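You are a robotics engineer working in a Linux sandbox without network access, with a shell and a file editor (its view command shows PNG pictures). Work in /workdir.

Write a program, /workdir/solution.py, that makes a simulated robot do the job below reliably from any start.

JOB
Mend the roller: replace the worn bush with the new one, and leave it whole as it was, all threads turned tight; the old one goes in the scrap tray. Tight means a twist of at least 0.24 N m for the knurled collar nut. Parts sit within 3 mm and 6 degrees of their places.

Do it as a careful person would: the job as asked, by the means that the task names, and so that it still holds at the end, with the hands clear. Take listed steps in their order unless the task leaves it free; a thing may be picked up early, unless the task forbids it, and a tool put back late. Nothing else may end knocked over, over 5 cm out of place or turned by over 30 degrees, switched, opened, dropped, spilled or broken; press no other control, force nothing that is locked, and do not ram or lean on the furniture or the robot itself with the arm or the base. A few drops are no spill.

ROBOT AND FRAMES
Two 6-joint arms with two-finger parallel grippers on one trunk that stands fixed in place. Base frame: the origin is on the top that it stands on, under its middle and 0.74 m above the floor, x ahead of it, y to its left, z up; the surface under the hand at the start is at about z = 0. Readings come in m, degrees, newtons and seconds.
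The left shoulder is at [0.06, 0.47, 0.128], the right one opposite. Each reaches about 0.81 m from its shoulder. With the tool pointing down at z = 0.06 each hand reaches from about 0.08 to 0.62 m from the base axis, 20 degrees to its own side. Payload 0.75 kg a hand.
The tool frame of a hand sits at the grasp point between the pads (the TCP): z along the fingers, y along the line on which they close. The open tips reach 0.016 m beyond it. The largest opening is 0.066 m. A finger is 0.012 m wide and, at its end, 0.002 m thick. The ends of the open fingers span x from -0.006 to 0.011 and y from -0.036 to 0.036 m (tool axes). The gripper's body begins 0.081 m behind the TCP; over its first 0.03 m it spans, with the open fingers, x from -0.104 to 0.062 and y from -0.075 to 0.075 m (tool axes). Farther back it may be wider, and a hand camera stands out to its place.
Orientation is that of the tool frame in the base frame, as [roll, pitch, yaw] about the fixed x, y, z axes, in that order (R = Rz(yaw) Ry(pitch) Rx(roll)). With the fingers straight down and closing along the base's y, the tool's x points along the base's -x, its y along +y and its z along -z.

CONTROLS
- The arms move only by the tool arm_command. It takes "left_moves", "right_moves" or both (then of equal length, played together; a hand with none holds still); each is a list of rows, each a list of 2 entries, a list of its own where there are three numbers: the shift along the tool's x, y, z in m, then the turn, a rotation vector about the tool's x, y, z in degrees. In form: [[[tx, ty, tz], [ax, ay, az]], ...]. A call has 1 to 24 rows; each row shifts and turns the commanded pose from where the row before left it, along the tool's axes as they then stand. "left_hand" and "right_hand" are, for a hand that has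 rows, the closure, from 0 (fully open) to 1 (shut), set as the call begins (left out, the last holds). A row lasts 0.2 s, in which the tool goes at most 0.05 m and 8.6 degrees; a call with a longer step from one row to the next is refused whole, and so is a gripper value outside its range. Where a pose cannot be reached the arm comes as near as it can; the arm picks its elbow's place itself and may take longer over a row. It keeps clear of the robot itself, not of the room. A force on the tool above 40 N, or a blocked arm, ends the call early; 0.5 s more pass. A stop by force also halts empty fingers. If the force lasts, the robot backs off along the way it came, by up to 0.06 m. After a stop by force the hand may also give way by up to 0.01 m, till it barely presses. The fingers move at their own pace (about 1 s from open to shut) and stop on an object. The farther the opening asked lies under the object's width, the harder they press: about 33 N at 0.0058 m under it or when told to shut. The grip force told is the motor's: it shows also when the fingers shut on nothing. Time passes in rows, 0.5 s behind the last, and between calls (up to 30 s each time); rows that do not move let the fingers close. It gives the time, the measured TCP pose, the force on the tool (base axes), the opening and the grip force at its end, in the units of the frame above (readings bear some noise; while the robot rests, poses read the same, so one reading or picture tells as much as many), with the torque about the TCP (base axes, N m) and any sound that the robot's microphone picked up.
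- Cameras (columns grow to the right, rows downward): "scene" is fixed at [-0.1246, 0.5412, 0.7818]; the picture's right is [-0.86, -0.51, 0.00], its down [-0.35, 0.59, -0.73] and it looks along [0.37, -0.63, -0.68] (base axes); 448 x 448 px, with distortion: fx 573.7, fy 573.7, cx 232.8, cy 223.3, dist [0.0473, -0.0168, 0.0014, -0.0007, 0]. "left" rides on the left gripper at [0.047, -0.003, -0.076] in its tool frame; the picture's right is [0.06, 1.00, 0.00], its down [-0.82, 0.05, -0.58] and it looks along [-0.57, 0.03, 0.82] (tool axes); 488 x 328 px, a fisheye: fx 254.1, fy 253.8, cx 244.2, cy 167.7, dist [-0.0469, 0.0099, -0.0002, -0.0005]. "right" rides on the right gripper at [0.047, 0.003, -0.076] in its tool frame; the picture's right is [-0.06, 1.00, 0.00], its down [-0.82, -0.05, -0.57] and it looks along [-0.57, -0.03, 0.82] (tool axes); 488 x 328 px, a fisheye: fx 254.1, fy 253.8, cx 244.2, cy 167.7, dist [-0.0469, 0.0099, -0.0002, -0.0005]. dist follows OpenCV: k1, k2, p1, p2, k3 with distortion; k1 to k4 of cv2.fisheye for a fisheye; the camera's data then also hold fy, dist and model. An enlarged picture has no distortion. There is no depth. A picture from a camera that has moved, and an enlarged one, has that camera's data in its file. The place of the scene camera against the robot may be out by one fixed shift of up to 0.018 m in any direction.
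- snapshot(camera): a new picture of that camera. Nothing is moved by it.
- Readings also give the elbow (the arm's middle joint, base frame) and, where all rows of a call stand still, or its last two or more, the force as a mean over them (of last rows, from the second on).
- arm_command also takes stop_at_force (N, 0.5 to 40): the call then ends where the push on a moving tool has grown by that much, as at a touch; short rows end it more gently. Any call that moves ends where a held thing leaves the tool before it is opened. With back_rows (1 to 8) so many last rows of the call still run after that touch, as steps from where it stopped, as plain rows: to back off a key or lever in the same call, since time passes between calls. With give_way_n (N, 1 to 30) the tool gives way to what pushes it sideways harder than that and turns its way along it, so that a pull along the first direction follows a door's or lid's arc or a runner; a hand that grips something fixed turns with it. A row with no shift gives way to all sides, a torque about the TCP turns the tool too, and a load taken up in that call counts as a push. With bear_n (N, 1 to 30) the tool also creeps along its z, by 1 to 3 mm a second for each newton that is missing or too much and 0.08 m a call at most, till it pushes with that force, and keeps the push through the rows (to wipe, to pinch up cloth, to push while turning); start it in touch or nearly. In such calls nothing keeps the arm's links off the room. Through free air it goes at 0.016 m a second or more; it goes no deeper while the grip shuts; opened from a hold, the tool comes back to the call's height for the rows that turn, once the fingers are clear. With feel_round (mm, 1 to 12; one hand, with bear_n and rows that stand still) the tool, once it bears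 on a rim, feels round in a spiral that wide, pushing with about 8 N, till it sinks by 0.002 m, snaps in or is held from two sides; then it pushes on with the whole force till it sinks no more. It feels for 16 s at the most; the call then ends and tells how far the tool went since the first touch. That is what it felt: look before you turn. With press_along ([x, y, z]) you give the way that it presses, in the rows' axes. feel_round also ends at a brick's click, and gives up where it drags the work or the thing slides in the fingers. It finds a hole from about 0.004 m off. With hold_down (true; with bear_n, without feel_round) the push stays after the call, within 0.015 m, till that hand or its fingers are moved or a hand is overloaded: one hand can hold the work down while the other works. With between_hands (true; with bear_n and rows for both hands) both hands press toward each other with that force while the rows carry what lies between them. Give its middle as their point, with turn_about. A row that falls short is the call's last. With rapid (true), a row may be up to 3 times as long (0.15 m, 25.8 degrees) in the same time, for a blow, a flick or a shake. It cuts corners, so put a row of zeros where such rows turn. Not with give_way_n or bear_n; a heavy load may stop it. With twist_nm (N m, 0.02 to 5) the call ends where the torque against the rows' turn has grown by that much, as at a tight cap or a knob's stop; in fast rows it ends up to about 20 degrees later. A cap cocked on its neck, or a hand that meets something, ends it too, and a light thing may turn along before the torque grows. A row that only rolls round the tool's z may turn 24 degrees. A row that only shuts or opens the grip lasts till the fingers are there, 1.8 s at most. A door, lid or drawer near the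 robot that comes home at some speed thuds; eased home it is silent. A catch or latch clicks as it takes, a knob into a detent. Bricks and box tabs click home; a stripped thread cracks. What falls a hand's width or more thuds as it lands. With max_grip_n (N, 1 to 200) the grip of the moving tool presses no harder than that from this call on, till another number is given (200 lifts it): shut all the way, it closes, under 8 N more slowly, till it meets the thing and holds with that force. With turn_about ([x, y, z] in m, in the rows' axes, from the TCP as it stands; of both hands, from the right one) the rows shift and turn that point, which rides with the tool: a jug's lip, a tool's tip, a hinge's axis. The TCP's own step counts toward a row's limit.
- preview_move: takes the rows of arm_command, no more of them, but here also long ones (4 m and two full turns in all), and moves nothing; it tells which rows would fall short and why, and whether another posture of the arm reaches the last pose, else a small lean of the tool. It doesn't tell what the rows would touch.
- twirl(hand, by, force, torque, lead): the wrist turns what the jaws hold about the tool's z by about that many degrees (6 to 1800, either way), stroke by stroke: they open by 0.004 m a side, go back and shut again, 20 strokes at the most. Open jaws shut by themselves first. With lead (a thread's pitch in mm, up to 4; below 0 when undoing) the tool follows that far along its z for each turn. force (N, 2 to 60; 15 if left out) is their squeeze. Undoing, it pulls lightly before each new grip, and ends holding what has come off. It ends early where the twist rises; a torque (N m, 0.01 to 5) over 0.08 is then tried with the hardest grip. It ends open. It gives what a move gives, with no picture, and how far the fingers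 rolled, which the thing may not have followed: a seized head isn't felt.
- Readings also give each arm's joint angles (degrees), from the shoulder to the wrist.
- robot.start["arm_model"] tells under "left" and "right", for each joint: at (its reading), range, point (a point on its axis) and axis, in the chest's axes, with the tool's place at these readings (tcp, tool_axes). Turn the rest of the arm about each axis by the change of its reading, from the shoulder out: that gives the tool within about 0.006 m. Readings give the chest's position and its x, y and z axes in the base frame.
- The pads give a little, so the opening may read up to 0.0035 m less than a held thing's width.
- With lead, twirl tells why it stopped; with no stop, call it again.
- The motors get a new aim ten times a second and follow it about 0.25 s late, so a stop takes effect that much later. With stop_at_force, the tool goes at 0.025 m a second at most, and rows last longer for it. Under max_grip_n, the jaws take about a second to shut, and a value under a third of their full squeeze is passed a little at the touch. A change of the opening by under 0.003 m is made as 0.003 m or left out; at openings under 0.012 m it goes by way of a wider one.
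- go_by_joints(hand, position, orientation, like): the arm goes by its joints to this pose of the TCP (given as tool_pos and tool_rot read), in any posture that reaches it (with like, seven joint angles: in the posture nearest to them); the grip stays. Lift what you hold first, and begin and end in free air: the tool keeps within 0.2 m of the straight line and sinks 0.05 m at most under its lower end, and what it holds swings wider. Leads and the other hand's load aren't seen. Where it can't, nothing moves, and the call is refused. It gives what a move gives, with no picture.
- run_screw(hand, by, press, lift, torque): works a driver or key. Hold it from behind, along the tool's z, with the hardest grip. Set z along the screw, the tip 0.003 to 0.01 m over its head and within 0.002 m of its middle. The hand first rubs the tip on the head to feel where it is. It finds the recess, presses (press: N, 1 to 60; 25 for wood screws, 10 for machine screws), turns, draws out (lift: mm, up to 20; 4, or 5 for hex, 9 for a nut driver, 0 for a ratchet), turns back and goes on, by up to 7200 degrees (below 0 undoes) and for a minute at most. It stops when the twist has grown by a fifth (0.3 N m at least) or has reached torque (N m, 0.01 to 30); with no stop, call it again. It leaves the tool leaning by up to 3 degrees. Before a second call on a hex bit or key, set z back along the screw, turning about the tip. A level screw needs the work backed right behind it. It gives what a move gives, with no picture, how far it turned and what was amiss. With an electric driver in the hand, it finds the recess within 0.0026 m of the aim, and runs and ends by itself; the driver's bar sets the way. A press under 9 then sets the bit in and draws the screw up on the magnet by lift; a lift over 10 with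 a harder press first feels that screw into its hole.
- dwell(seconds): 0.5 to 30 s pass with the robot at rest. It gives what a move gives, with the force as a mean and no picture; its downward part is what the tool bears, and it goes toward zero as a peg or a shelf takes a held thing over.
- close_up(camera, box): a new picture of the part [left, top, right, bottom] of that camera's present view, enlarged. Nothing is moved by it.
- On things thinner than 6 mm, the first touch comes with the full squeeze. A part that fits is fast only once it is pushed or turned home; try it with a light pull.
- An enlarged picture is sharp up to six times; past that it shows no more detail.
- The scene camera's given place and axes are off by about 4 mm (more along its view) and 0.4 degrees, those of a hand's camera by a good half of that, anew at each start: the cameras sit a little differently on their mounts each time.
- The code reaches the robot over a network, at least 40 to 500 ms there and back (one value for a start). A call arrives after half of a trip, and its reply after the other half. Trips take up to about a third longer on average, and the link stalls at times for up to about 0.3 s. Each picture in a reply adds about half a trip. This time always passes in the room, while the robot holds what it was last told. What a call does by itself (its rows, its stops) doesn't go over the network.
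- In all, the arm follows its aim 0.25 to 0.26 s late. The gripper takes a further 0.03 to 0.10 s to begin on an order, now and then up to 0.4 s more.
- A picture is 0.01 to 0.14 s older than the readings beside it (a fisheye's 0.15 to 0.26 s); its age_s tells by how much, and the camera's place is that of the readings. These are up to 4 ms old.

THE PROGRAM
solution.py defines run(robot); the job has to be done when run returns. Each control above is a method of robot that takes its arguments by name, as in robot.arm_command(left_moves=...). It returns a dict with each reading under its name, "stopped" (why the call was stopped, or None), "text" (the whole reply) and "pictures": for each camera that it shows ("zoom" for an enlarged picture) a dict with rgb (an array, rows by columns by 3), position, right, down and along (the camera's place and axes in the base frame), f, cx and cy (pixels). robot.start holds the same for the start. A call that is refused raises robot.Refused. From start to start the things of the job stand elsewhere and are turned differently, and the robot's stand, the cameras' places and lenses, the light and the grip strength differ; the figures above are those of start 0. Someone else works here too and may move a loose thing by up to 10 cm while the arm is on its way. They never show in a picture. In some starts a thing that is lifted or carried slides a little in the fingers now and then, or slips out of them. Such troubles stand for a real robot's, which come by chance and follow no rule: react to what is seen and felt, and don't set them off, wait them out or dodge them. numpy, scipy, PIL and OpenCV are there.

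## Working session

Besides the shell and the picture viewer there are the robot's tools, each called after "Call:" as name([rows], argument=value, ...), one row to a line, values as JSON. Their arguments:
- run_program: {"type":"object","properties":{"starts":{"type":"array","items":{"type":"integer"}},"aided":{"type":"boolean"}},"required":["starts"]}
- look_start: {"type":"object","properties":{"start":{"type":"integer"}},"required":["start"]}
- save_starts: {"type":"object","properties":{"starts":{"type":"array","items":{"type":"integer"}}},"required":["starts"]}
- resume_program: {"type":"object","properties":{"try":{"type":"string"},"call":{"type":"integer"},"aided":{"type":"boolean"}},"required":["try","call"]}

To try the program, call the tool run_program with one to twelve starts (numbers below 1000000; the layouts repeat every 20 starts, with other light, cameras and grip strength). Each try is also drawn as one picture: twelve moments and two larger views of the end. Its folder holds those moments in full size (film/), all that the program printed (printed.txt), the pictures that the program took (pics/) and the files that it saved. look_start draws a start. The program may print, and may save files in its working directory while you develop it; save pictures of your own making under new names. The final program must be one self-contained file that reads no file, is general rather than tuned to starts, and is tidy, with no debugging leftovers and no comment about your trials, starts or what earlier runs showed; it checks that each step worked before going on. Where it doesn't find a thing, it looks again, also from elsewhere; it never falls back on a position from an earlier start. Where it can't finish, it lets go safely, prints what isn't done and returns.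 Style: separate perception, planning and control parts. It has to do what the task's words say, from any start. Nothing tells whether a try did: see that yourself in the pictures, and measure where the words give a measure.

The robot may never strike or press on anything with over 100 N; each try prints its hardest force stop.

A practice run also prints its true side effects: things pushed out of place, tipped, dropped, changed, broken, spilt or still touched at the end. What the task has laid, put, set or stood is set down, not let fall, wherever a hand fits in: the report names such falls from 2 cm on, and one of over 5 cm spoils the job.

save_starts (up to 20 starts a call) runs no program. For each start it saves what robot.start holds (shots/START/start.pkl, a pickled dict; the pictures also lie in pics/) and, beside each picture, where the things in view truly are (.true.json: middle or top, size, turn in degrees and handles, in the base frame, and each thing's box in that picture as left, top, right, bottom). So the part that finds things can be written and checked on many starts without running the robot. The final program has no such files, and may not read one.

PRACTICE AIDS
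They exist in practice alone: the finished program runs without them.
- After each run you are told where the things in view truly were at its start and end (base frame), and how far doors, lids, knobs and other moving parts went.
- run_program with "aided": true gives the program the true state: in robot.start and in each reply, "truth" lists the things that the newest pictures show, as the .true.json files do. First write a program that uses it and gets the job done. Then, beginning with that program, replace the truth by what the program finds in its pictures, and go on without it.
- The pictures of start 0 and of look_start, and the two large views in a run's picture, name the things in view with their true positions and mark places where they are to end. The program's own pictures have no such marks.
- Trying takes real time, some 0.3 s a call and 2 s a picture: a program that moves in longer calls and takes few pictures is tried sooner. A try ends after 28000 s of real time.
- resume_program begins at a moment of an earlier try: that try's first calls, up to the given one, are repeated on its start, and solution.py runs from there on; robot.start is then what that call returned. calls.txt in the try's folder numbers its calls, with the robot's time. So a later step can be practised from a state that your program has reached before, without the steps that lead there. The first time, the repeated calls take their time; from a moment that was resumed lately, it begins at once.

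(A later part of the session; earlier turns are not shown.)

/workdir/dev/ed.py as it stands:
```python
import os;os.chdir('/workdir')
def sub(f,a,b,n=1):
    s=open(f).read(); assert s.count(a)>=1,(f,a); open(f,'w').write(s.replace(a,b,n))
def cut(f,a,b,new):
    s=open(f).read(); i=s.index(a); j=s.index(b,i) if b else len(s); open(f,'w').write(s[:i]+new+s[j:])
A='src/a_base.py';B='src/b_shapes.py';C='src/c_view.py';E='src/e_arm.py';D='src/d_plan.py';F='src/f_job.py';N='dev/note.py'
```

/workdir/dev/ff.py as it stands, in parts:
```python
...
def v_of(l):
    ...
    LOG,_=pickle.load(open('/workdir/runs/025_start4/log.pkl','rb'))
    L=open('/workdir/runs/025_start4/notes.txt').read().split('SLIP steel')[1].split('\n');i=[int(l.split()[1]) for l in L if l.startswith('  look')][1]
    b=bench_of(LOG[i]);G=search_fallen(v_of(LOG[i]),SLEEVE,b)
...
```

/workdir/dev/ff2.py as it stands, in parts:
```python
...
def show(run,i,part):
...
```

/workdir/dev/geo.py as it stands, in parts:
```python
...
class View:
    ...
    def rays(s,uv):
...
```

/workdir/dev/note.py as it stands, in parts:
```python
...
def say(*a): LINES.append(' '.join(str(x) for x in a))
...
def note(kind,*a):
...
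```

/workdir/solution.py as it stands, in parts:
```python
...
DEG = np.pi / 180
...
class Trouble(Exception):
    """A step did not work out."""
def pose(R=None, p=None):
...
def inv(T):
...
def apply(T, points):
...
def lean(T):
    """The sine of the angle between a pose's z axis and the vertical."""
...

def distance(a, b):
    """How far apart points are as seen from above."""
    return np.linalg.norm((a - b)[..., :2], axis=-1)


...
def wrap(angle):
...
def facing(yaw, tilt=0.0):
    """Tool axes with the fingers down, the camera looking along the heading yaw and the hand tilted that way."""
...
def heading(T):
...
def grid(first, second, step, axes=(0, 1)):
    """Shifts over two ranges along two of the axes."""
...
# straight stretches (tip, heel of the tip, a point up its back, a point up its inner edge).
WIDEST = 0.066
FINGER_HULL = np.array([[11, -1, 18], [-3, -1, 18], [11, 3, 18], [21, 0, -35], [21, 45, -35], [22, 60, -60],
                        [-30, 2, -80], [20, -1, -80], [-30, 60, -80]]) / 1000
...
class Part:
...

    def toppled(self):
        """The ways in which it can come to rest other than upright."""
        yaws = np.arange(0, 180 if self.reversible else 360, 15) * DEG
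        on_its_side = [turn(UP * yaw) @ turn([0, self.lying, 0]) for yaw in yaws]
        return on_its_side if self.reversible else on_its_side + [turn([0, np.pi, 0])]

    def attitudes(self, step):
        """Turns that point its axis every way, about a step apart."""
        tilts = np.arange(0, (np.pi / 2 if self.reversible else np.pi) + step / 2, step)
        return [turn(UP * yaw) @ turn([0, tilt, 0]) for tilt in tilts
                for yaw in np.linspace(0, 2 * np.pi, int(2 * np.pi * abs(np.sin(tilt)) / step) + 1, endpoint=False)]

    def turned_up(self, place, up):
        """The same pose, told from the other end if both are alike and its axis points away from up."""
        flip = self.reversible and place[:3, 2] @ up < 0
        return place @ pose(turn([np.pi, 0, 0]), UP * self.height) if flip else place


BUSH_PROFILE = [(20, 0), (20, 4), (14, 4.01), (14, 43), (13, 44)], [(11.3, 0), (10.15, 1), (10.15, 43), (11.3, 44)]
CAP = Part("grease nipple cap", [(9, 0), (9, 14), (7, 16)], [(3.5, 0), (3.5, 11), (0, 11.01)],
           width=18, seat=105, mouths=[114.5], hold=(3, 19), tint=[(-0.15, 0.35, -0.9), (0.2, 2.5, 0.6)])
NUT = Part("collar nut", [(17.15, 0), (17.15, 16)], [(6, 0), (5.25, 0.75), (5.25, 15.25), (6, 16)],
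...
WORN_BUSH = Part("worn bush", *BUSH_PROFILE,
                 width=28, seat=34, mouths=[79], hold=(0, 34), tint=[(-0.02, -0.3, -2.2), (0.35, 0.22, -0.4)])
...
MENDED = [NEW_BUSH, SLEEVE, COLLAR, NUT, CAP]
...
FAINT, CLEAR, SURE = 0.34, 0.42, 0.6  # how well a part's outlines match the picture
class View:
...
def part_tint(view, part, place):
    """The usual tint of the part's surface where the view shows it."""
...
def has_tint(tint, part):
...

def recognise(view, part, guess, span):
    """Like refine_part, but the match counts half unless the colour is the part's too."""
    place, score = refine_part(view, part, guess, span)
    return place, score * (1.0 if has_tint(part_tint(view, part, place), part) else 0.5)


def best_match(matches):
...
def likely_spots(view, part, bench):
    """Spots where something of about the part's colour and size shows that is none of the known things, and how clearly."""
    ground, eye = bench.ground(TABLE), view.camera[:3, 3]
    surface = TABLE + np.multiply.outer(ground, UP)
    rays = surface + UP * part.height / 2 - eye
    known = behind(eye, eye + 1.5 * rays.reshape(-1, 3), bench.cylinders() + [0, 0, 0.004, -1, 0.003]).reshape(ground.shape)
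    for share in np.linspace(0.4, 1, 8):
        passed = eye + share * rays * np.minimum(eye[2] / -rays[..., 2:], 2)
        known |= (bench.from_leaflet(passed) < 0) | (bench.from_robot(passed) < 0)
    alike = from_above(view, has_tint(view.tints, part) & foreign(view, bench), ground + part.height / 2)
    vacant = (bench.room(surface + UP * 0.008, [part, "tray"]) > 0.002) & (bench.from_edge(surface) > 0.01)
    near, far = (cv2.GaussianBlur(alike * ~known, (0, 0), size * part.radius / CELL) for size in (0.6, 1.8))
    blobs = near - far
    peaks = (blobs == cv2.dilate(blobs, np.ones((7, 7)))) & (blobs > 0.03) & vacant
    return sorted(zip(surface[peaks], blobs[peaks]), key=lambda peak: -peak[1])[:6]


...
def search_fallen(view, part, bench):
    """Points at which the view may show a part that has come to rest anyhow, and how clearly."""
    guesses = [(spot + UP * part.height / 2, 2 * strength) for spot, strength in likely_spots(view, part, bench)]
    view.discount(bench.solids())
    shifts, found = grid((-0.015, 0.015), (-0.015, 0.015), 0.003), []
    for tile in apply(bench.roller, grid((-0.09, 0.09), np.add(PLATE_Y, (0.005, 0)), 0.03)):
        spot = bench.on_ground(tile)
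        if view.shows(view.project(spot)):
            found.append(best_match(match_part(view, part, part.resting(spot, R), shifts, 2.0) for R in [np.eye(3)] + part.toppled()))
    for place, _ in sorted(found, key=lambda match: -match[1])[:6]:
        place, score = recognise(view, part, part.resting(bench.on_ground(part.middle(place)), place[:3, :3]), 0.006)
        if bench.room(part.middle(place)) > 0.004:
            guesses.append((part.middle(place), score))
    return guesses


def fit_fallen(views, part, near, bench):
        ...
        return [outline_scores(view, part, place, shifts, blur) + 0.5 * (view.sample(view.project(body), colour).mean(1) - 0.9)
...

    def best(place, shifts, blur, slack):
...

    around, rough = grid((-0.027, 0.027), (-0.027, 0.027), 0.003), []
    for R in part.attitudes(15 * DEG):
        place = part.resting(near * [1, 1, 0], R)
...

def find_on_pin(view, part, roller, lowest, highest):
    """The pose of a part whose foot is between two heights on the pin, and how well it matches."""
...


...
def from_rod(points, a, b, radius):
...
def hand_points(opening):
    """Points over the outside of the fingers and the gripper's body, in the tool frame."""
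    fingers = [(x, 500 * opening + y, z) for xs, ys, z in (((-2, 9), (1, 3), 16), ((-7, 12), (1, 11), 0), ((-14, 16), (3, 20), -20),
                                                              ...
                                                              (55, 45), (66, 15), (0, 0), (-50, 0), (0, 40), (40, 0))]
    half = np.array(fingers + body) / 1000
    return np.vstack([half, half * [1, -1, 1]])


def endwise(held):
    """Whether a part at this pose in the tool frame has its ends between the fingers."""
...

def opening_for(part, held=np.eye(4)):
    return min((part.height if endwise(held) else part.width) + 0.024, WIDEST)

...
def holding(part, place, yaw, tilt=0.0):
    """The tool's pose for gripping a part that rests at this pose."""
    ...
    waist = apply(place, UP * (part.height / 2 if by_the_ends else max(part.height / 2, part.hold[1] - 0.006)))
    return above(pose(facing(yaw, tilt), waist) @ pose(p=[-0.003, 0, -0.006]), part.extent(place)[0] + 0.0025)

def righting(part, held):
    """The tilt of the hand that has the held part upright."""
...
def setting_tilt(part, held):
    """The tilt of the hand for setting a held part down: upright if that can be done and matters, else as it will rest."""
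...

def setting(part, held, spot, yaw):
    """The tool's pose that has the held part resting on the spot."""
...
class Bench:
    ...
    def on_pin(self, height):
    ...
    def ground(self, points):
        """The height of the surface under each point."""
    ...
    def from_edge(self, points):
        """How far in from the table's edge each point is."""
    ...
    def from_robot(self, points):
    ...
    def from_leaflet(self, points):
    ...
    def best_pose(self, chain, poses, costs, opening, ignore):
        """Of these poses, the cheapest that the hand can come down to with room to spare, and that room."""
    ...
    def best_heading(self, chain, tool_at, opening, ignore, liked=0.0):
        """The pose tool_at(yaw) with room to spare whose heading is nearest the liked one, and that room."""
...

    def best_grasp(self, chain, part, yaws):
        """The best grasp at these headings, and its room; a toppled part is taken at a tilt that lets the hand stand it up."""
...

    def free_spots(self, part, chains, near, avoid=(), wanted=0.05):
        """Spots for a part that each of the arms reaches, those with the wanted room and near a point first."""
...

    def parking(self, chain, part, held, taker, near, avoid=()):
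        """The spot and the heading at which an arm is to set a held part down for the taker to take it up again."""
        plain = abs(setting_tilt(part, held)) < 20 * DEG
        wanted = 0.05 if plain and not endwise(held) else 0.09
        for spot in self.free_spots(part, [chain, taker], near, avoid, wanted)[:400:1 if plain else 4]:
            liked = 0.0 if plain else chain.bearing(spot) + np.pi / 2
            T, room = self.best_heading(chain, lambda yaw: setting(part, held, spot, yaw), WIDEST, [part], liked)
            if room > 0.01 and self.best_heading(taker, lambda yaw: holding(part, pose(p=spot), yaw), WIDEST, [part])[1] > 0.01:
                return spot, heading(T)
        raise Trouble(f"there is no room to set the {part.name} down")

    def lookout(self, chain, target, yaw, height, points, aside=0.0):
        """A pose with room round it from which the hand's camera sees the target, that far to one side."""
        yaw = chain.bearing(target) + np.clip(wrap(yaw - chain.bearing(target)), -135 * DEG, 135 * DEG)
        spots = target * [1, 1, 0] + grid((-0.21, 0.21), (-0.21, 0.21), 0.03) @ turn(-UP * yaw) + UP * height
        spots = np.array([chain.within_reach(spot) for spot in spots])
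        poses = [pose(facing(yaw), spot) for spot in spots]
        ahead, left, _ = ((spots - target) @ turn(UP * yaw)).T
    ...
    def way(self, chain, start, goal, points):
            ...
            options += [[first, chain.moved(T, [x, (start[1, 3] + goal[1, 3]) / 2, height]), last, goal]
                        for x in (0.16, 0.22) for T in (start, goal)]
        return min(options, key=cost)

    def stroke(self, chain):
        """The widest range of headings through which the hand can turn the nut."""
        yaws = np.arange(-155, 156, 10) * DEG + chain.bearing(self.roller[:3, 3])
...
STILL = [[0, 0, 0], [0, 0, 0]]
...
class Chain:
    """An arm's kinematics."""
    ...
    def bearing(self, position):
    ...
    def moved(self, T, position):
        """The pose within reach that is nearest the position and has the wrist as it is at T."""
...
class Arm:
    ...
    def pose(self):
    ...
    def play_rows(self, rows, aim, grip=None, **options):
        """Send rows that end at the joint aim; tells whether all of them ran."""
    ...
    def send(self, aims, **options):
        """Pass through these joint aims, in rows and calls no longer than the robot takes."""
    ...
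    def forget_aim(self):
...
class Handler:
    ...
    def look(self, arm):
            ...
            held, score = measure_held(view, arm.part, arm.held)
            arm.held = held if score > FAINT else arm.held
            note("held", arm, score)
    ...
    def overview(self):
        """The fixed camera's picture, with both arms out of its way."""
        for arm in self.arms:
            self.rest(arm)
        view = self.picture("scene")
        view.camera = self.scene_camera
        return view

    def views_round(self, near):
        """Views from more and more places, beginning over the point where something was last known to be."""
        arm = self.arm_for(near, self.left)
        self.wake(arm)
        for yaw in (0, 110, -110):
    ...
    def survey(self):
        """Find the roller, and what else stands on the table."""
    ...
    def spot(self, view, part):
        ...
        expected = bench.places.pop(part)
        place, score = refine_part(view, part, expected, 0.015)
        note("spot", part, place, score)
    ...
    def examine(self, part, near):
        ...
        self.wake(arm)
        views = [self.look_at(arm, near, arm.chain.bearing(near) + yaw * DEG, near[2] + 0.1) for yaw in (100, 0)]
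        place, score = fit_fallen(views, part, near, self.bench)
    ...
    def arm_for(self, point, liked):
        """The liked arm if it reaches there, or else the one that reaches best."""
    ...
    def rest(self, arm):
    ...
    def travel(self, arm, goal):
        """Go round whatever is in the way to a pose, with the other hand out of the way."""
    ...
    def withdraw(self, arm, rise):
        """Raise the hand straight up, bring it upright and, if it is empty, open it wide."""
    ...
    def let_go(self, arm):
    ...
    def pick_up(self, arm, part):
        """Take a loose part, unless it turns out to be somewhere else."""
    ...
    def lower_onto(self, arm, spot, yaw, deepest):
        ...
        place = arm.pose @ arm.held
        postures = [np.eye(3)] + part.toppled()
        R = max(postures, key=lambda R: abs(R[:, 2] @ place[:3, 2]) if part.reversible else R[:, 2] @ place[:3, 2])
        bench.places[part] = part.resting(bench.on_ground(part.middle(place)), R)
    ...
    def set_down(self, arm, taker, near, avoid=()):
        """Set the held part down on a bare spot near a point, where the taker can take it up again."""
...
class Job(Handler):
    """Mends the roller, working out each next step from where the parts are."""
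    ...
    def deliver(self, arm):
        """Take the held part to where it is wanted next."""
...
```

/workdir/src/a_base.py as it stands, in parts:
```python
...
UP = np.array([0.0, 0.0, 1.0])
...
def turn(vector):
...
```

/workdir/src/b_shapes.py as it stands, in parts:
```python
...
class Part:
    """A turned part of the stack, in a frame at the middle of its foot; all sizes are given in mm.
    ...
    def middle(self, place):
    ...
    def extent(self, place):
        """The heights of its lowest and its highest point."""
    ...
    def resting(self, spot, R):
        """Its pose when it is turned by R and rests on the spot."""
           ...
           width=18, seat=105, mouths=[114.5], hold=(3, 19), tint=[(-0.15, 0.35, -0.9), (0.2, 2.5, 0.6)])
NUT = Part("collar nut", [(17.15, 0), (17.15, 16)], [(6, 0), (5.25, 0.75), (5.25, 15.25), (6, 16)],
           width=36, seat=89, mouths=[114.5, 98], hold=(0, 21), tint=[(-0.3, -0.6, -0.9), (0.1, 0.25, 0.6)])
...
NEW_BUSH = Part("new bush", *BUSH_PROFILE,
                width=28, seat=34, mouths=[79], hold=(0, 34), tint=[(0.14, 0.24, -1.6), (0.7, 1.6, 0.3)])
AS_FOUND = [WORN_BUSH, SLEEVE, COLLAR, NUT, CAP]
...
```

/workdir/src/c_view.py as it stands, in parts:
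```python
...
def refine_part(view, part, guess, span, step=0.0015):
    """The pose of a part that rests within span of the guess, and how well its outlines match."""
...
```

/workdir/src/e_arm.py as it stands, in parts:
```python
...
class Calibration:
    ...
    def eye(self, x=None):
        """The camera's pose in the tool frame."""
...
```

View /workdir/dev/a.png

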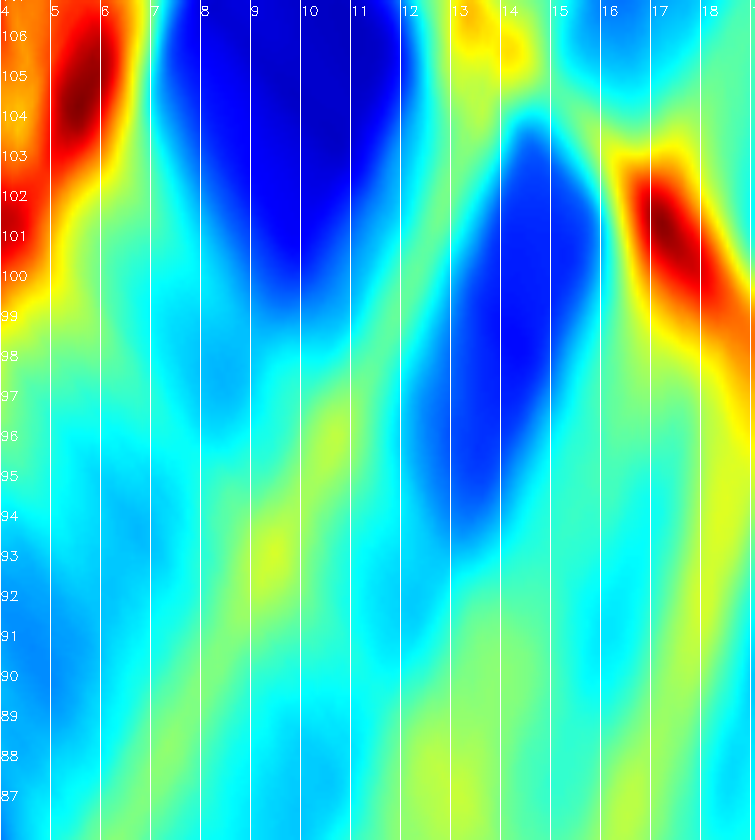

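```bash
cd /workdir; cp -r src dev/src_v3; python3 - <<'E'
exec(open('/workdir/dev/ed.py').read())
sub(B,'NUT = Part("collar nut", [(17.15, 0), (17.15, 16)],','NUT = Part("collar nut", [(13.5, 0), (13.5, 1.6), (17.15, 3.7), (17.15, 16)],')
E
cd dev; cat > flip.py <<'E'
from ff import *
import re
N={p.name:p for p in AS_FOUND+[NEW_BUSH]}
part=N[sys.argv[1]];res=[]
for f in sorted(glob.glob('/workdir/runs/%s/notes.txt'%sys.argv[2])):
    L=open(f).read().split('\n');ks=[int(L[i-1].split()[1]) for i,l in enumerate(L) if l.startswith('  spot '+part.name) and L[i-1].startswith('  look')]
    if not ks: continue
    LOG,_=pickle.load(open(f.replace('notes.txt','log.pkl'),'rb'))
    for k in ks:
        l=LOG[k]
        if 'places' not in l or part.name not in l['places']: continue
        v=v_of(l);T=l['places'][part.name];g=part.middle(T)*[1,1,0]+UP*part.extent(T)[0]
        a=refine_part(v,part,part.resting(g,np.eye(3)),.015)[1];b=refine_part(v,part,part.resting(g,turn([0,np.pi,0])),.015)[1]
        t=[x['tilt'] for x in l['truth'] or [] if x['name'].endswith(part.name)]
        print(f.split('/')[-2],k,t,'up %.2f inv %.2f'%(a,b),end=' | ' );res.append(a-b)
    print()
E
python3 flip.py "collar nut" '0[23][07]_*' | cut -c1-200
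```

```text
020_start10 24 [0] up 0.68 inv 0.44 | 020_start10 67 [0] up 0.66 inv 0.42 | 
020_start2 24 [0] up 0.70 inv 0.44 | 020_start2 66 [0] up 0.69 inv 0.43 | 
020_start4 24 [0] up 0.73 inv 0.45 | 020_start4 63 [0] up 0.74 inv 0.46 | 
020_start7 23 [0] up 0.66 inv 0.42 | 020_start7 63 [0] up 0.65 inv 0.42 | 
020_start8 24 [0] up 0.68 inv 0.43 | 020_start8 66 [0] up 0.66 inv 0.42 | 
020_start9 24 [0] up 0.62 inv 0.38 | 020_start9 66 [0] up 0.66 inv 0.41 | 
027_start12 76 [0] up 0.72 inv 0.44 | 
027_start13 24 [0] up 0.66 inv 0.41 | 027_start13 78 [0] up 0.66 inv 0.41 | 
027_start5 24 [0] up 0.71 inv 0.44 | 027_start5 83 [0] up 0.74 inv 0.47 | 
027_start8 25 [0] up 0.72 inv 0.47 | 027_start8 71 [0] up 0.72 inv 0.46 | 
027_start9 23 [0] up 0.57 inv 0.36 | 
030_start104 26 [0] up 0.69 inv 0.44 | 030_start104 72 [0] up 0.66 inv 0.42 | 
030_start107 23 [0] up 0.67 inv 0.42 | 030_start107 83 [0] up 0.69 inv 0.44 | 
030_start110 23 [0] up 0.75 inv 0.49 | 
030_start113 23 [0] up 0.67 inv 0.44 | 
030_start115 81 [180] up 0.63 inv 0.68 | 
030_start9 24 [0] up 0.54 inv 0.30 | 030_start9 80 [0] up 0.65 inv 0.41 | 
```

```bash
cd /workdir/dev; python3 flip.py "grease nipple cap" '0[23][07]_*' | sed 's/[0-9]*_start//g' | tr '\n' ' ' | cut -c1-1500; echo;  python3 flip.py "new bush" '0[23][7]_*' | sed 's/[0-9]*_start//g' | tr '\n' ' ' | cut -c1-1500
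```

```text
10 9 [0] up 0.85 inv 0.61 | 10 83 [0] up 0.85 inv 0.61 |  2 9 [0] up 0.84 inv 0.62 | 2 82 [0] up 0.85 inv 0.60 |  4 9 [0] up 0.83 inv 0.61 | 4 79 [0] up 0.82 inv 0.60 |  7 9 [0] up 0.88 inv 0.62 | 7 79 [0] up 0.87 inv 0.62 |  8 9 [0] up 0.84 inv 0.62 | 8 82 [0] up 0.83 inv 0.61 |  9 9 [0] up 0.84 inv 0.61 | 9 82 [0] up 0.81 inv 0.62 |  12 9 [0] up 0.90 inv 0.61 | 12 93 [0] up 0.90 inv 0.62 |  13 9 [0] up 0.84 inv 0.61 | 13 95 [0] up 0.82 inv 0.61 |  5 9 [0] up 0.90 inv 0.62 | 5 100 [0] up 0.90 inv 0.62 |  8 10 [0] up 0.85 inv 0.60 | 8 88 [0] up 0.84 inv 0.60 |  9 9 [0] up 0.83 inv 0.61 |  104 89 [90] up 0.56 inv 0.50 |  107 9 [0] up 0.84 inv 0.61 | 107 100 [0] up 0.86 inv 0.61 |  110 9 [0] up 0.90 inv 0.61 |  113 9 [0] up 0.85 inv 0.61 |  115 9 [0] up 0.87 inv 0.62 |  9 9 [0] up 0.81 inv 0.60 | 9 97 [0] up 0.82 inv 0.60 |  

12 52 [0] up 0.77 inv 0.52 |  13 61 [0] up 0.75 inv 0.43 | 13 64 [0] up 0.74 inv 0.45 | 13 65 [0] up 0.77 inv 0.44 |  5 52 [0] up 0.83 inv 0.48 | 5 58 [0] up 0.74 inv 0.49 |  8 54 [0] up 0.79 inv 0.52 |  9 50 [0] up 0.79 inv 0.44 |  
```

```bash
cd /workdir; python3 - <<'E'
exec(open('/workdir/dev/ed.py').read())
# shapes
cut(B,"    def toppled(self):","    def attitudes",'''    def postures(self):
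        """The ways in which it can be turned when it rests on a level surface."""
        yaws = np.arange(0, 180 if self.reversible else 360, 15) * DEG
        on_its_side = [turn(UP * yaw) @ turn([0, self.lying, 0]) for yaw in yaws]
        return [np.eye(3)] + on_its_side + [turn([0, np.pi, 0])] * (not self.reversible)

''')
cut(B,"    def turned_up(self","\n\nBUSH_PROFILE",'''    def flipped(self, place):
        """The pose with its two ends swapped."""
        return place @ pose(turn([np.pi, 0, 0]), UP * self.height)

    def turned_up(self, place, up):
        """The same pose, told from the other end if both are alike and its axis points away from up."""
        return self.flipped(place) if self.reversible and place[:3, 2] @ up < 0 else place
''')
sub(C,"for R in [np.eye(3)] + part.toppled()))","for R in part.postures()))")
sub(F,"""        postures = [np.eye(3)] + part.toppled()
        R = max(postures, key""","""        R = max(part.postures(), key""")
sub(A,"def distance(a, b):",'''def topple(T):
    """The angle between a pose's z axis and straight up."""
    return np.arccos(np.clip(T[2, 2], -1, 1))


def distance(a, b):''')
# perception
sub(C,"def recognise(view",'''def merit(match):
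    """A match's score, with an allowance for a part's underside, whose many fine outlines never all show."""
    return match[1] + 0.1 * (topple(match[0]) > 170 * DEG)


def refine_either_way(view, part, guess, span):
    """Like refine_part, but a standing part may also be the other way up."""
    guesses = [guess] if part.reversible or lean(guess) > 0.15 else [guess, part.flipped(guess)]
    return max((refine_part(view, part, each, span) for each in guesses), key=merit)


def recognise(view''')
sub(F,"place, score = refine_part(view, part, expected, 0.015)","place, score = refine_either_way(view, part, expected, 0.015)")
cut(C,"    around, rough = grid((-0.027","def find_on_pin",'''    def roughly(R):
        place, around = part.resting(near * [1, 1, 0], R), grid((-0.027, 0.027), (-0.027, 0.027), 0.003)
        skin = apply(place, part.skin) + around[:, None]
        return best(place, around + np.outer(np.max(bench.ground(skin) - skin[..., 2], 1), UP), 2.2, 0.003)

    def closely(place, tilts):
        cube = (grid((-3, 3), (-3, 3), 1)[:, None] + np.outer(np.arange(-1, 2), UP)).reshape(-1, 3)
        for step, swing, blur in ((0.002, 7, 1.6), (0.001, 4, 1.1), (0.001, 2, 0.8)):
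            pivot = pose(p=part.middle(place))
            turned = [pivot @ pose(turn(tilt * swing * DEG)) @ inv(pivot) @ place for tilt in tilts(place)]
            place, score = best_match(best(guess, cube * step, blur, 0.002) for guess in turned)
        return place, score * (1.0 if any(has_tint(part_tint(view, part, place), part) for view in views) else 0.5)

    def likeliest(attitudes, tilts):
        return [closely(place, tilts) for place, _ in sorted(map(roughly, attitudes), key=merit)[-5:]]

    resting = likeliest(part.postures(), lambda place: np.outer([-1, 0, 1], UP))
    leaning = likeliest(part.attitudes(15 * DEG), lambda place: grid((-1, 1), (-1, 1), 1) @ place[:3, :3].T)
    propped = [(place, score - 0.06) for place, score in leaning
               if topple(place) < 170 * DEG and bench.room(apply(place, part.skin)).min() < 0.008]
    return max(resting + propped, key=merit)


''')
sub(C,"""    for share in np.linspace(0.4, 1, 8):
        passed = eye + share * rays * np.minimum(eye[2] / -rays[..., 2:], 2)
        known |= (bench.from_leaflet(passed) < 0) | (bench.from_robot(passed) < 0)
""","""    for share in np.linspace(0.4, 1, 8):
        passed = eye + share * rays * np.minimum(eye[2] / -rays[..., 2:], 2)
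        known |= (bench.from_leaflet(passed) < 0) | (bench.from_robot(passed) < 0) | (bench.from_edge(passed) < 0.012)
""")
sub(F,"near[2] + 0.1) for yaw in (100, 0)]","near[2] + 0.1, 0.06) for yaw in (100, 0)]")
sub(F,"arm.held = held if score > FAINT else arm.held","arm.held = held if score > FAINT and between_pads(arm.part, held) else arm.held")
# planning
sub(D,"def opening_for(",'''def between_pads(part, held):
    """Whether the fingers can be holding a part that is at this pose in the tool frame."""
    return from_rod(PAD, *apply(held, [0 * UP, part.height * UP]), 0.012 + part.radius * endwise(held)) < 0


def opening_for(''')
sub(B,"WIDEST = 0.066\n","WIDEST, PAD = 0.066, np.array([0.003, 0, 0.006])\n")
sub(D,"waist) @ pose(p=[-0.003, 0, -0.006])","waist) @ pose(p=-PAD)")
sub(D,"def setting(part, held, spot, yaw):",'''def still_toppled(part, held):
    """How far from upright a held part is when it has been set down, if that matters."""
    return 0.0 if part is WORN_BUSH else abs(wrap(righting(part, held) - setting_tilt(part, held)))


def setting(part, held, spot, yaw):''')
cut(D,"    def best_grasp(self","    def free_spots",'''    def best_grasp(self, chain, part, place, across=0.0):
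        """The best grasp of a part at this pose, and its room; a toppled part is taken at a tilt that lets the hand stand it up."""
        stays = place[2, 2] > 0.9 or part is WORN_BUSH
        yaws = np.arange(-180, 180, 15) * DEG if lean(place) < 0.15 else np.arctan2(*place[1::-1, 2]) + across + np.array([0, np.pi])
        poses, costs = [], []
        for tilt in np.array([0, -15, 15, -30, 30, 40, -45, -55]) * DEG:
            for yaw in yaws:
                poses.append(holding(part, place, yaw, tilt))
                left = still_toppled(part, inv(poses[-1]) @ place)
                costs.append(0.001 * abs(wrap(yaw)) + (0.02 if stays else 0.002) * abs(tilt) + 0.01 * left)
        return self.best_pose(chain, poses, np.array(costs), opening_for(part, inv(poses[0]) @ place), [part])

    def grasp(self, chain, part):
        """How to take a loose part; one that lies close along something else is taken by its ends."""
        place = self.places[part]
        grasp, room = self.best_grasp(chain, part, place)
        if room < -0.012 and lean(place) > 0.9:
            grasp, room = max((grasp, room), self.best_grasp(chain, part, place, np.pi / 2), key=lambda choice: choice[1])
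        if room < -0.018:
            raise Trouble(f"the hand has no room to take the {part.name}")
        return grasp

''')
cut(D,"    def parking(self","    def lookout",'''    def parking(self, chain, part, held, taker, near, avoid=()):
        """The spot and the heading at which an arm is to set a held part down for the taker to take it up again.

        A part that the arm cannot yet stand up goes where its next grasp will right it further.
        """
        left = still_toppled(part, held)
        plain = abs(setting_tilt(part, held)) < 20 * DEG and left < 45 * DEG
        for spot in self.free_spots(part, [chain, taker], near, avoid, 0.05 if plain else 0.09)[:400 if plain else None:1 if plain else 5]:
            liked = 0.0 if plain else chain.bearing(spot) + np.pi / 2 * (not endwise(held))
            T, room = self.best_heading(chain, lambda yaw: setting(part, held, spot, yaw), WIDEST, [part], liked)
            if room > 0.01:
                grasp, room = self.best_grasp(taker, part, T @ held)
                if room > 0.01 and (taker is not chain or still_toppled(part, inv(grasp) @ T @ held) < max(left - 45 * DEG, 20 * DEG)):
                    return spot, heading(T)
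        raise Trouble(f"there is no room to set the {part.name} down")

''')
sub(D,"""                        for x in (0.16, 0.22) for T in (start, goal)]
""","""                        for x in (0.16, 0.22) for T in (start, goal)]
            bearings = np.linspace(chain.bearing(start[:3, 3]), chain.bearing(goal[:3, 3]), 4)
            drawn_in = [chain.shoulder * [1, 1, 0] + [0.24 * np.cos(a), 0.24 * np.sin(a), height] for a in bearings]
            options.append([first] + [chain.moved(first, spot) for spot in drawn_in] + [last, goal])
""")
sub(D,"    half = np.array(fingers + body) / 1000","    wrist = [(x, 30, z) for x in (-30, 30) for z in (-190, -230)]\n    half = np.array(fingers + body + wrist) / 1000")
sub(D,"the fingers and the gripper's body, in the tool frame","the fingers, the gripper's body and the wrist, in the tool frame")
# job
cut(F,'''        for arm in self.arms:
            if arm.part is not None and arm.part not in self.bench.stack:
                for _ in range(5):''',"\n\ndef run",'''        for arm in self.arms:
            for _ in range(5):
                if arm.part is not None and arm.part not in self.bench.stack:
                    self.set_down(arm, arm, arm.pose[:3, 3])
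            if arm.part is None or arm.part in self.bench.stack:
                self.let_go(arm)
            if arm.pose[2, 3] < 0.15:
                self.withdraw(arm, 0.16 - arm.pose[2, 3])
            self.rest(arm)
''')
E
python3 - <<'E'
import sys;sys.path.insert(0,'/workdir/dev')
from lib import *
st=pickle.load(open('/workdir/shots/0/start.pkl','rb'));print(Chain(st,'left').hand_length)
E
cat > dev/exp_right.py <<'E'

import zlib
class Done(BaseException): pass
_advance=Job.advance
STATE=dict(n=0,t=0,rng=None)
def _tr(self,part):
    for cam in('left','scene','right'):
        r=self.robot.snapshot(camera=cam);t=[(x['centre'],x.get('tilt')) for x in r.get('truth',[]) if x['name'].endswith(part.name)][:1]
        if t: return t
def advance(self):
    if self.handover is None:
        self.survey();self.handover = self.bench.free_spots(WORN_BUSH, [arm.chain for arm in self.arms], self.bench.on_pin(0))[0]
        STATE['rng']=np.random.default_rng(zlib.crc32(np.asarray(self.robot.start['pictures']['scene']['rgb']).tobytes())+EXP_SEED)
    bench,rng=self.bench,STATE['rng'];self.sought=None
    if not EXP: raise Done()
    part={p.name:p for p in MENDED}[EXP[0]]
    holder = next((arm for arm in self.arms if arm.part is not None), None)
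    if self.lost and holder is None or part in bench.stack or holder is not None and holder.part is not part: return _advance(self)
    if holder is None: self.pick_up(self.arm_for(bench.places[part][:3,3],self.left),part)
    elif holder is self.right: self.deliver(holder)
    elif abs(righting(part,holder.held))>18*DEG:
        STATE['t']+=1
        if STATE['t']>6: print('EXP stuck',part.name);raise Done()
        self.set_down(holder,holder,holder.pose[:3,3])
    else:
        arm=holder;m='EXP upright %s after %d set-downs, truth %s'%(part.name,STATE['t'],_tr(self,part));say(m);print(m);STATE['t']=0
        STATE['n']+=1
        if STATE['n']>EXP_N:
            self.set_down(arm,arm,bench.on_pin(0)+[-0.1,0.06,0]);EXP.pop(0);STATE['n']=0;return True
        spots=bench.free_spots(part,[arm.chain],bench.on_pin(0)+[rng.uniform(-.2,.1),rng.uniform(-.2,.2),0],wanted=0.07)
        yaw=arm.chain.bearing(spots[0])+rng.choice([-1,1])*rng.uniform(60,120)*DEG
        self.travel(arm,pose(facing(yaw),spots[0]+UP*0.1))
        tilt=rng.uniform(*EXP_TILT[part.name])*DEG;k=int(abs(tilt)/(8*DEG))+1;z=0.1
        arm.send([arm.q]);arm.part=None
        arm.play_rows([[[0,0,0],[0,-tilt/k/DEG,0]]]*k+[STILL],arm.aim);arm.forget_aim()
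        dz=-UP*(arm.pose[2,3]-EXP_Z)@arm.pose[:3,:3]
        arm.play_rows([[(dz/3).tolist(),[0,0,0]]]*3+[STILL]*2,arm.aim);arm.forget_aim()
        arm.play_rows([STILL]*6,arm.aim,grip=WIDEST);arm.forget_aim()
        arm.play_rows([[(-dz/3).tolist(),[0,0,0]]]*3+[[[0,0,0],[0,tilt/k/DEG,0]]]*k+[STILL]*2,arm.aim);arm.forget_aim()
        self.lost[part]=spots[0];m='EXP drop %s tilt %d at %s truth %s'%(part.name,tilt/DEG,spots[0]*1000,_tr(self,part));say(m);print(m)
    return True
Job.advance=advance
MOST_STEPS=300
EXP_TILT={'grease nipple cap':(55,80),'collar nut':(70,95),'thrust collar':(70,95),'steel sleeve':(55,70),'new bush':(55,85)};EXP_Z=0.085
E
cat > dev/mkr.sh <<'E'
#!/bin/sh
# dev/mkr.sh seed n "python list"
cd /workdir && cat src/[a-f]_*.py dev/note.py dev/exp_right.py > solution.py
echo "EXP_SEED=$1;EXP_N=$2;EXP=[p.name for k in '$3'.split() for p in MENDED if p.name.endswith(k)]" >> solution.py; python3 -c "import solution"
E
chmod +x dev/mkr.sh; dev/mkr.sh 0 2 "cap nut collar"
```

```text
0.1998079327754531
```

Call:
run_program(starts=[105,108,112], aided=true)

```text
start 105: the program ran to its end; ended at 8081 s after 1892 calls; force stops 0; side effects: none; picture: runs/031_start105/film.png
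truly, at the start (base frame, m): new bush middle [0.141, 0.07, 0.022], turned 142.0 degrees; steel sleeve middle [0.29, 0.15, 0.058], turned -90.0 degrees; thrust collar middle [0.29, 0.15, 0.084], turned -90.0 degrees; knurled collar nut middle [0.29, 0.15, 0.097], turned -90.0 degrees; grease nipple cap middle [0.29, 0.15, 0.113], turned -90.0 degrees; scrap tray top [0.31, -0.2, 0.004], turned -93.0 degrees; scrap tray middle [0.31, -0.2, 0.018], turned -93.0 degrees; roller leaflet middle [0.526, 0.053, 0.133], turned -90.0 degrees
truly, at the end (base frame, m): new bush middle [0.145, 0.07, 0.022], turned 142.0 degrees; steel sleeve middle [0.29, 0.15, 0.058], turned -90.0 degrees; thrust collar middle [0.29, 0.15, 0.084], turned -90.0 degrees; knurled collar nut middle [0.249, 0.381, 0.018], turned 0.0 degrees; grease nipple cap middle [0.139, 0.213, 0.008], turned 75.0 degrees; scrap tray top [0.31, -0.2, 0.004], turned -93.0 degrees; scrap tray middle [0.31, -0.2, 0.018], turned -93.0 degrees
EXP upright grease nipple cap after 0 set-downs, truth [([0.29, 0.149, 0.133], 0)]
EXP drop grease nipple cap tilt 73 at [300.  10.   0.] truth [([0.306, 0.022, 0.008], 0)]
EXP upright grease nipple cap after 0 set-downs, truth [([0.306, 0.024, 0.062], 1)]
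EXP drop grease nipple cap tilt 60 at [120. 230.   0.] truth [([0.131, 0.094, 0.01], 18)]
EXP upright grease nipple cap after 1 set-downs, truth [([0.117, 0.152, 0.062], 0)]
EXP upright collar nut after 0 set-downs, truth [([0.289, 0.149, 0.133], 0)]
EXP drop collar nut tilt 89 at [260. 410.   0.] truth [([0.249, 0.381, 0.018], 90)]
Trouble: the hand has no room to take the collar nut.
Trouble: the fingers missed the collar nut.
Trouble: the collar nut is nowhere in sight.
Trouble: the hand has no room to take the collar nut.
Trouble: the collar nut is nowhere in sight.
Trouble: the collar nut is nowhere in sight.
Trouble: the collar nut is nowhere in sight.
Stopped: the collar nut is nowhere in sight.
Not done: scrapping the worn bush, fitting the new bush, fitting the steel sleeve, fitting the thrust collar, fitting the collar nut, fitting the grease nipple cap.
cpu 3619 pics 730

start 108: the program ran to its end; ended at 1087 s after 467 calls; force stops 0; side effects: none; picture: runs/031_start108/film.png
truly, at the start (base frame, m): new bush middle [0.285, 0.043, 0.022], turned -103.0 degrees; steel sleeve middle [0.29, 0.15, 0.058], turned -90.0 degrees; thrust collar middle [0.29, 0.15, 0.084], turned -90.0 degrees; knurled collar nut middle [0.29, 0.15, 0.097], turned -90.0 degrees; grease nipple cap middle [0.29, 0.15, 0.113], turned -90.0 degrees; scrap tray top [0.31, -0.2, 0.004], turned -93.0 degrees; roller leaflet middle [0.525, 0.242, 0.133], turned -92.0 degrees; scrap tray middle [0.31, -0.2, 0.018], turned -93.0 degrees
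truly, at the end (base frame, m): new bush middle [0.285, 0.043, 0.022], turned -103.0 degrees; steel sleeve middle [0.29, 0.15, 0.058], turned -90.0 degrees; thrust collar middle [0.217, 0.015, 0.005], turned -60.0 degrees; knurled collar nut middle [0.141, 0.118, 0.008], turned 175.0 degrees; grease nipple cap middle [0.138, 0.208, 0.008], turned 75.0 degrees; worn bush middle [0.29, 0.15, 0.056], turned -90.0 degrees; scrap tray top [0.31, -0.2, 0.004], turned -93.0 degrees; scrap tray middle [0.31, -0.2, 0.018], turned -93.0 degrees; roller leaflet middle [0.525, 0.242, 0.133], turned -92.0 degrees
EXP upright grease nipple cap after 0 set-downs, truth [([0.29, 0.15, 0.135], 0)]
EXP drop grease nipple cap tilt 61 at [120. 240.   0.] truth [([0.053, 0.211, 0.008], 180)]
EXP upright grease nipple cap after 2 set-downs, truth [([0.05, 0.202, 0.061], 0)]
EXP drop grease nipple cap tilt 56 at [130. 200.   0.] truth [([0.107, 0.197, 0.008], 0)]
EXP upright grease nipple cap after 0 set-downs, truth [([0.106, 0.197, 0.062], 0)]
EXP upright collar nut after 0 set-downs, truth [([0.291, 0.15, 0.133], 0)]
EXP drop collar nut tilt 88 at [130. 120.   0.] truth [([0.132, 0.109, 0.008], 180)]
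EXP upright collar nut after 2 set-downs, truth [([0.102, 0.086, 0.061], 0)]
EXP drop collar nut tilt 77 at [320. 420.   0.] truth [([0.31, 0.389, 0.018], 90)]
EXP upright collar nut after 1 set-downs, truth [([0.308, 0.417, 0.062], 0)]
EXP upright thrust collar after 0 set-downs, truth [([0.291, 0.149, 0.133], 0)]
EXP drop thrust collar tilt 81 at [200.  20.   0.] truth [([0.217, 0.015, 0.005], 0)]
Trouble: the fingers missed the thrust collar.
Trouble: the fingers missed the thrust collar.
Trouble: the fingers missed the thrust collar.
Trouble: the fingers missed the thrust collar.
Stopped: the fingers missed the thrust collar.
Not done: scrapping the worn bush, fitting the new bush, fitting the steel sleeve, fitting the thrust collar, fitting the collar nut, fitting the grease nipple cap.
cpu 181 pics 84

start 112: the program ran to its end; ended at 765 s after 299 calls; force stops 56, the hardest at 59 N; side effects: br cap is still touched; picture: runs/031_start112/film.png
truly, at the start (base frame, m): new bush middle [0.337, 0.008, 0.022], turned -159.0 degrees; steel sleeve middle [0.24, 0.1, 0.058], turned -90.0 degrees; thrust collar middle [0.24, 0.1, 0.084], turned -90.0 degrees; knurled collar nut middle [0.24, 0.1, 0.097], turned -90.0 degrees; grease nipple cap middle [0.24, 0.1, 0.113], turned -90.0 degrees; scrap tray top [0.286, -0.137, 0.004], turned 15.0 degrees; scrap tray middle [0.286, -0.137, 0.018], turned 15.0 degrees; roller leaflet middle [0.522, 0.224, 0.133], turned -90.0 degrees
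truly, at the end (base frame, m): new bush middle [0.337, 0.008, 0.022], turned -159.0 degrees; steel sleeve middle [0.24, 0.1, 0.058], turned -90.0 degrees; thrust collar middle [0.24, 0.1, 0.084], turned -90.0 degrees; knurled collar nut middle [0.24, 0.1, 0.097], turned -90.0 degrees; grease nipple cap middle [0.043, 0.239, 0.013], turned -144.0 degrees; scrap tray top [0.286, -0.137, 0.004], turned 15.0 degrees; scrap tray middle [0.286, -0.137, 0.018], turned 15.0 degrees
EXP upright grease nipple cap after 0 set-downs, truth [([0.24, 0.099, 0.135], 0)]
EXP drop grease nipple cap tilt 67 at [ 70. 170.   0.] truth [([0.122, 0.2, 0.009], 90)]
EXP upright grease nipple cap after 2 set-downs, truth [([0.017, 0.15, 0.062], 0)]
EXP drop grease nipple cap tilt 64 at [ 70. 170.   0.] truth [([0.097, 0.164, 0.01], 134)]
Trouble: the grease nipple cap finds nothing to stand on.
Trouble: the grease nipple cap finds nothing to stand on.
Trouble: the grease nipple cap finds nothing to stand on.
Trouble: the grease nipple cap finds nothing to stand on.
Stopped: the grease nipple cap finds nothing to stand on.
Stopped: the grease nipple cap finds nothing to stand on.
Not done: scrapping the worn bush, fitting the new bush, fitting the steel sleeve, fitting the thrust collar, fitting the collar nut, fitting the grease nipple cap.
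cpu 106 pics 53
```

```bash
cd /workdir; sed -n '/EXP drop grease nipple cap tilt 64/,$p' runs/031_start112/notes.txt | cut -c1-190 | head -34; echo; sed -n '/EXP drop thrust/,$p' runs/031_start108/notes.txt | cut -c1-190 | head -30; echo;  sed -n '/EXP drop collar/,$p' runs/031_start105/notes.txt | cut -c1-190 | head -44
```

```text
EXP drop grease nipple cap tilt 64 at [ 70. 170.   0.] truth [([0.097, 0.164, 0.01], 134)]
find grease nipple cap call 115
  look 25 left t 339.7 fix [ 0.1 -0.   0.1] 0.9 152 at [  0.3  -0.8 159.3] 0
  height grease nipple cap [237.4 105.8 114.6] 0.16
  look 26 left t 344.4 fix [-0.1  0.   0.3] 0.82 110 at [-174.8   70.3  169.5] 0
  guess grease nipple cap [100. 165.   8.] 1.26
  look 27 left t 352.2 fix [ 0.1  0.2 -0.2] 0.91 117 at [-162.8  121.5  108.6] 18
  look 28 left t 358.6 fix [-0. -0.  0.] 1.0 28 at [-204.    57.5  107.4] -83
  examined grease nipple cap [100. 166.  11.] tilt 0 dir 0 0.55 truth [([0.097, 0.164, 0.01], 134, 102.0)]
pick_up left grease nipple cap call 124
  look 29 left t 375.0 fix [-0.2 -0.2 -0.4] 0.86 85 at [-142.5   64.7   76.6] 0
  spot grease nipple cap (array([ 95.9, 162.6,  18.9]), array([-0., -0., -1.])) 0.6
set_down left left [ 91.9 164.3  77.1] call 136
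  held grease nipple cap [-2.   1.  15.3] [35.2  0.2] 0.55 0.017
  look 30 left t 405.0 fix [ 0.4 -0.  -0.5] 0.9 72 at [-122.9  147.7  129.1] -64
  bare [ 40. 210.   0.] seen 1.00 other 0.00
  held grease nipple cap [-2.   1.  15.3] [35.2  0.2] 0.58 0.017
  look 31 left t 414.7 fix [0. 0. 0.] 1.0 24 at [-198.3   93.7   49.9] -64
  push depth 1.5 lag 0.0 moved 6.0 F 0.8 give 3.0
  push depth 3.1 lag 0.6 moved 0.9 F 1.6 give 3.0
  push depth 4.6 lag -0.6 moved 2.8 F 0.9 give 3.0
  push depth 6.1 lag 0.1 moved 0.9 F 0.8 give 3.0
  push depth 7.7 lag 0.2 moved 1.4 F 1.6 give 3.1
  push depth 9.2 lag 0.8 moved 0.9 F 1.1 give 3.0
  push depth 10.7 lag 1.1 moved 1.2 F 6.3 give 3.1
  push depth 12.3 lag 2.6 moved 0.1 F 7.5 give 3.1
  touch -9.7
  look 32 left t 444.5 fix [ 0.2  0.  -0.5] 0.9 97 at [-198.9   93.1   69.8] -64
  spot grease nipple cap (array([ 39.5, 212. ,   9. ]), array([-0.5,  0.9,  0. ])) 0.41
pick_up left grease nipple cap call 156
  look 33 left t 448.0 fix [ 0.1 -0.1 -0.1] 0.86 65 at [-213.2  126.    73.2] -61
  spot grease nipple cap (array([ 39.5, 212.1,   8.9]), array([-0.4,  0.9,  0. ])) 0.38
set_down left left [ 33.  227.4  74.4] call 168
  held grease nipple cap [-3.1  0.1 18.7] [40.6 -0.5] 0.32 0.0168

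EXP drop thrust collar tilt 81 at [200.  20.   0.] truth [([0.217, 0.015, 0.005], 0)]
find thrust collar call 402
  look 75 left t 970.0 fix [ 0.1  0.3 -0.2] 0.86 148 at [  0.1   2.  166.2] 0
  height thrust collar [290.8 170.7  97.8] 0.48
take_off thrust collar call 404
  look 76 left t 972.9 fix [0.2 0.  0.1] 0.86 137 at [ -5.5  -0.5 149.8] 0
  look 77 left t 980.9 fix [-0.1 -0.2  0.2] 0.88 107 at [ -6.9  -1.3 116.4] 0
TROUBLE the fingers missed the thrust collar
recover  call 414
take_off thrust collar call 420
  look 78 left t 1003.1 fix [ 0.2 -0.   0.2] 0.89 133 at [ -5.8   3.4 145.4] 0
  look 79 left t 1009.3 fix [ 0.2 -0.1  0.1] 0.87 104 at [ -7.    0.4 115. ] 0
TROUBLE the fingers missed the thrust collar
recover  call 427
take_off thrust collar call 433
  look 80 left t 1028.1 fix [ 0.1 -0.2  0.1] 0.84 129 at [ -5.2  -1.4 146.4] 0
  look 81 left t 1037.9 fix [ 0.  -0.2 -0.1] 0.91 104 at [ -6.3   0.4 114.1] 0
TROUBLE the fingers missed the thrust collar
recover  call 446
take_off thrust collar call 452
  look 82 left t 1063.0 fix [-0.1 -0.   0.1] 0.86 130 at [ -4.9   0.9 149.5] 0
  look 83 left t 1074.4 fix [ 0.1 -0.2 -0.1] 0.87 102 at [ -6.6   0.4 115.1] 0
TROUBLE the fingers missed the thrust collar
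truth [('roller leaflet', [0.525, 0.242], -92.0), ('scrap tray', [0.31, -0.2], -93.0)]

EXP drop collar nut tilt 89 at [260. 410.   0.] truth [([0.249, 0.381, 0.018], 90)]
find collar nut call 215
  look 38 left t 510.3 fix [-0.1  1.4  0.2] 0.63 50 at [-28.1 251.6 167.9] 0
  guess collar nut [245. 390.   8.] 0.88
  look 39 left t 521.3 fix [ 0.3 -1.  -0.4] 1.0 54 at [ 12.  218.8 107. ] 76
  look 40 left t 527.3 fix [ 0.2  0.5 -0.8] 0.85 124 at [-67.2 178.2 107. ] -23
  examined collar nut [249.  388.   19.1] tilt 90 dir 90 0.27 truth [([0.249, 0.381, 0.018], 90, 0.0)]
  look 41 left t 550.2 fix [0. 0. 0.] 1.0 18 at [-29.5 252.  170.3] 110
  guess collar nut [-15. 655.   8.] 1.0
  look 42 left t 567.8 fix [0. 0. 0.] 0.0 0 at [-335.7  547.3  107.7] -148
  look 43 left t 573.7 fix [0. 0. 0.] 0.0 0 at [-250.8  521.3  108.9] 112
  examined collar nut [-46. 657.  11.] tilt 180 dir -7 -0.11 truth [([0.249, 0.381, 0.018], 90, 0.0)]
  guess collar nut [245. 395.   8.] 0.76
  look 44 left t 607.2 fix [-0.4 -0.8 -0.1] 0.52 86 at [-30.1 251.1 168.9] -110
  guess collar nut [245. 385.   8.] 0.81
  guess collar nut [-80.  50.   8.] 0.73
  look 45 left t 620.5 fix [-0.   0.5 -0.4] 0.86 82 at [-353.5  -16.9  100.6] -8
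  look 46 left t 635.9 fix [0. 0. 0.] 0.0 0 at [-484.6  -68.9  106.1] -109
  examined collar nut [-58.   24.   17.7] tilt 51 dir -11 0.1 truth [([0.249, 0.381, 0.018], 90, 0.0)]
  guess collar nut [-80. 120.   8.] 1.05
  look 47 left t 687.7 fix [-0.2  0.2 -0.4] 0.86 83 at [-356.4   20.4  108.1] -12
  look 48 left t 693.7 fix [0. 0. 0.] 0.0 0 at [-423.9  -16.1  106.1] -112
  examined collar nut [-105.   148.    18.1] tilt 90 dir 178 0.25 truth [([0.249, 0.381, 0.018], 90, 0.0)]
  guess collar nut [-75. 150.   8.] 1.03
  look 49 left t 714.3 fix [-0.8  0.3 -0.4] 0.87 103 at [-353.4   51.   109.3] -13
  look 50 left t 720.4 fix [0. 0. 0.] 0.0 0 at [-418.7   15.4  105.4] -113
  examined collar nut [-105.   176.    13.1] tilt 90 dir 2 0.28 truth [([0.249, 0.381, 0.018], 90, 0.0)]
  look 51 left t 741.1 fix [ 0.  -0.2  0.5] 0.91 138 at [ 10.4 169.8 194.9] 0
  guess collar nut [240. 395.   8.] 0.93
  guess collar nut [337.7 288.3  51.2] 0.45
  look 52 left t 752.8 fix [ 0.5 -0.1 -0.3] 0.78 124 at [ -7.5 153.8 150.3] 67
  look 53 left t 758.7 fix [ 0.2 -0.2  0.2] 0.88 203 at [ 13.9  81.7 149.8] -33
  examined collar nut [342.7 277.3  51.6] tilt 114 dir -137 0.08 truth [([0.249, 0.381, 0.018], 90, 0.0)]
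  look 54 left t 774.4 fix [-0.9  0.4  0.8] 0.89 167 at [-140.2  110.9  201.8] 0
  look 55 left t 784.1 fix [-0.1 -0.   0.1] 0.86 49 at [159.  199.8 195.4] 0
  guess collar nut [387.4 204.1  29.1] 0.47
  look 56 left t 789.8 fix [-0.1 -0.1 -0.1] 0.82 137 at [ 46.8  75.  130.3] 61
  look 57 left t 795.5 fix [-0.  -0.   0.1] 0.79 107 at [ 59.3   1.9 125.7] -39
  examined collar nut [417.4 167.1  21.9] tilt 123 dir 173 0.32 truth [([0.249, 0.381, 0.018], 90, 0.0)]
  look 58 left t 811.0 fix [ 0.3  0.5 -0.1] 0.84 163 at [  9.6   3.8 200. ] 0
  guess collar nut [240. 410.   8.] 0.63
  look 59 left t 821.3 fix [0. 0. 0.] 1.0 12 at [ 10.4 243.1 108.5] 81
  look 60 left t 827.1 fix [-0.2  0.2 -0.1] 1.0 27 at [-22.  337.5 108.6] -18
  examined collar nut [249.  389.   18.1] tilt 90 dir 88 0.4 truth [([0.249, 0.381, 0.018], 90, 0.0)]
```

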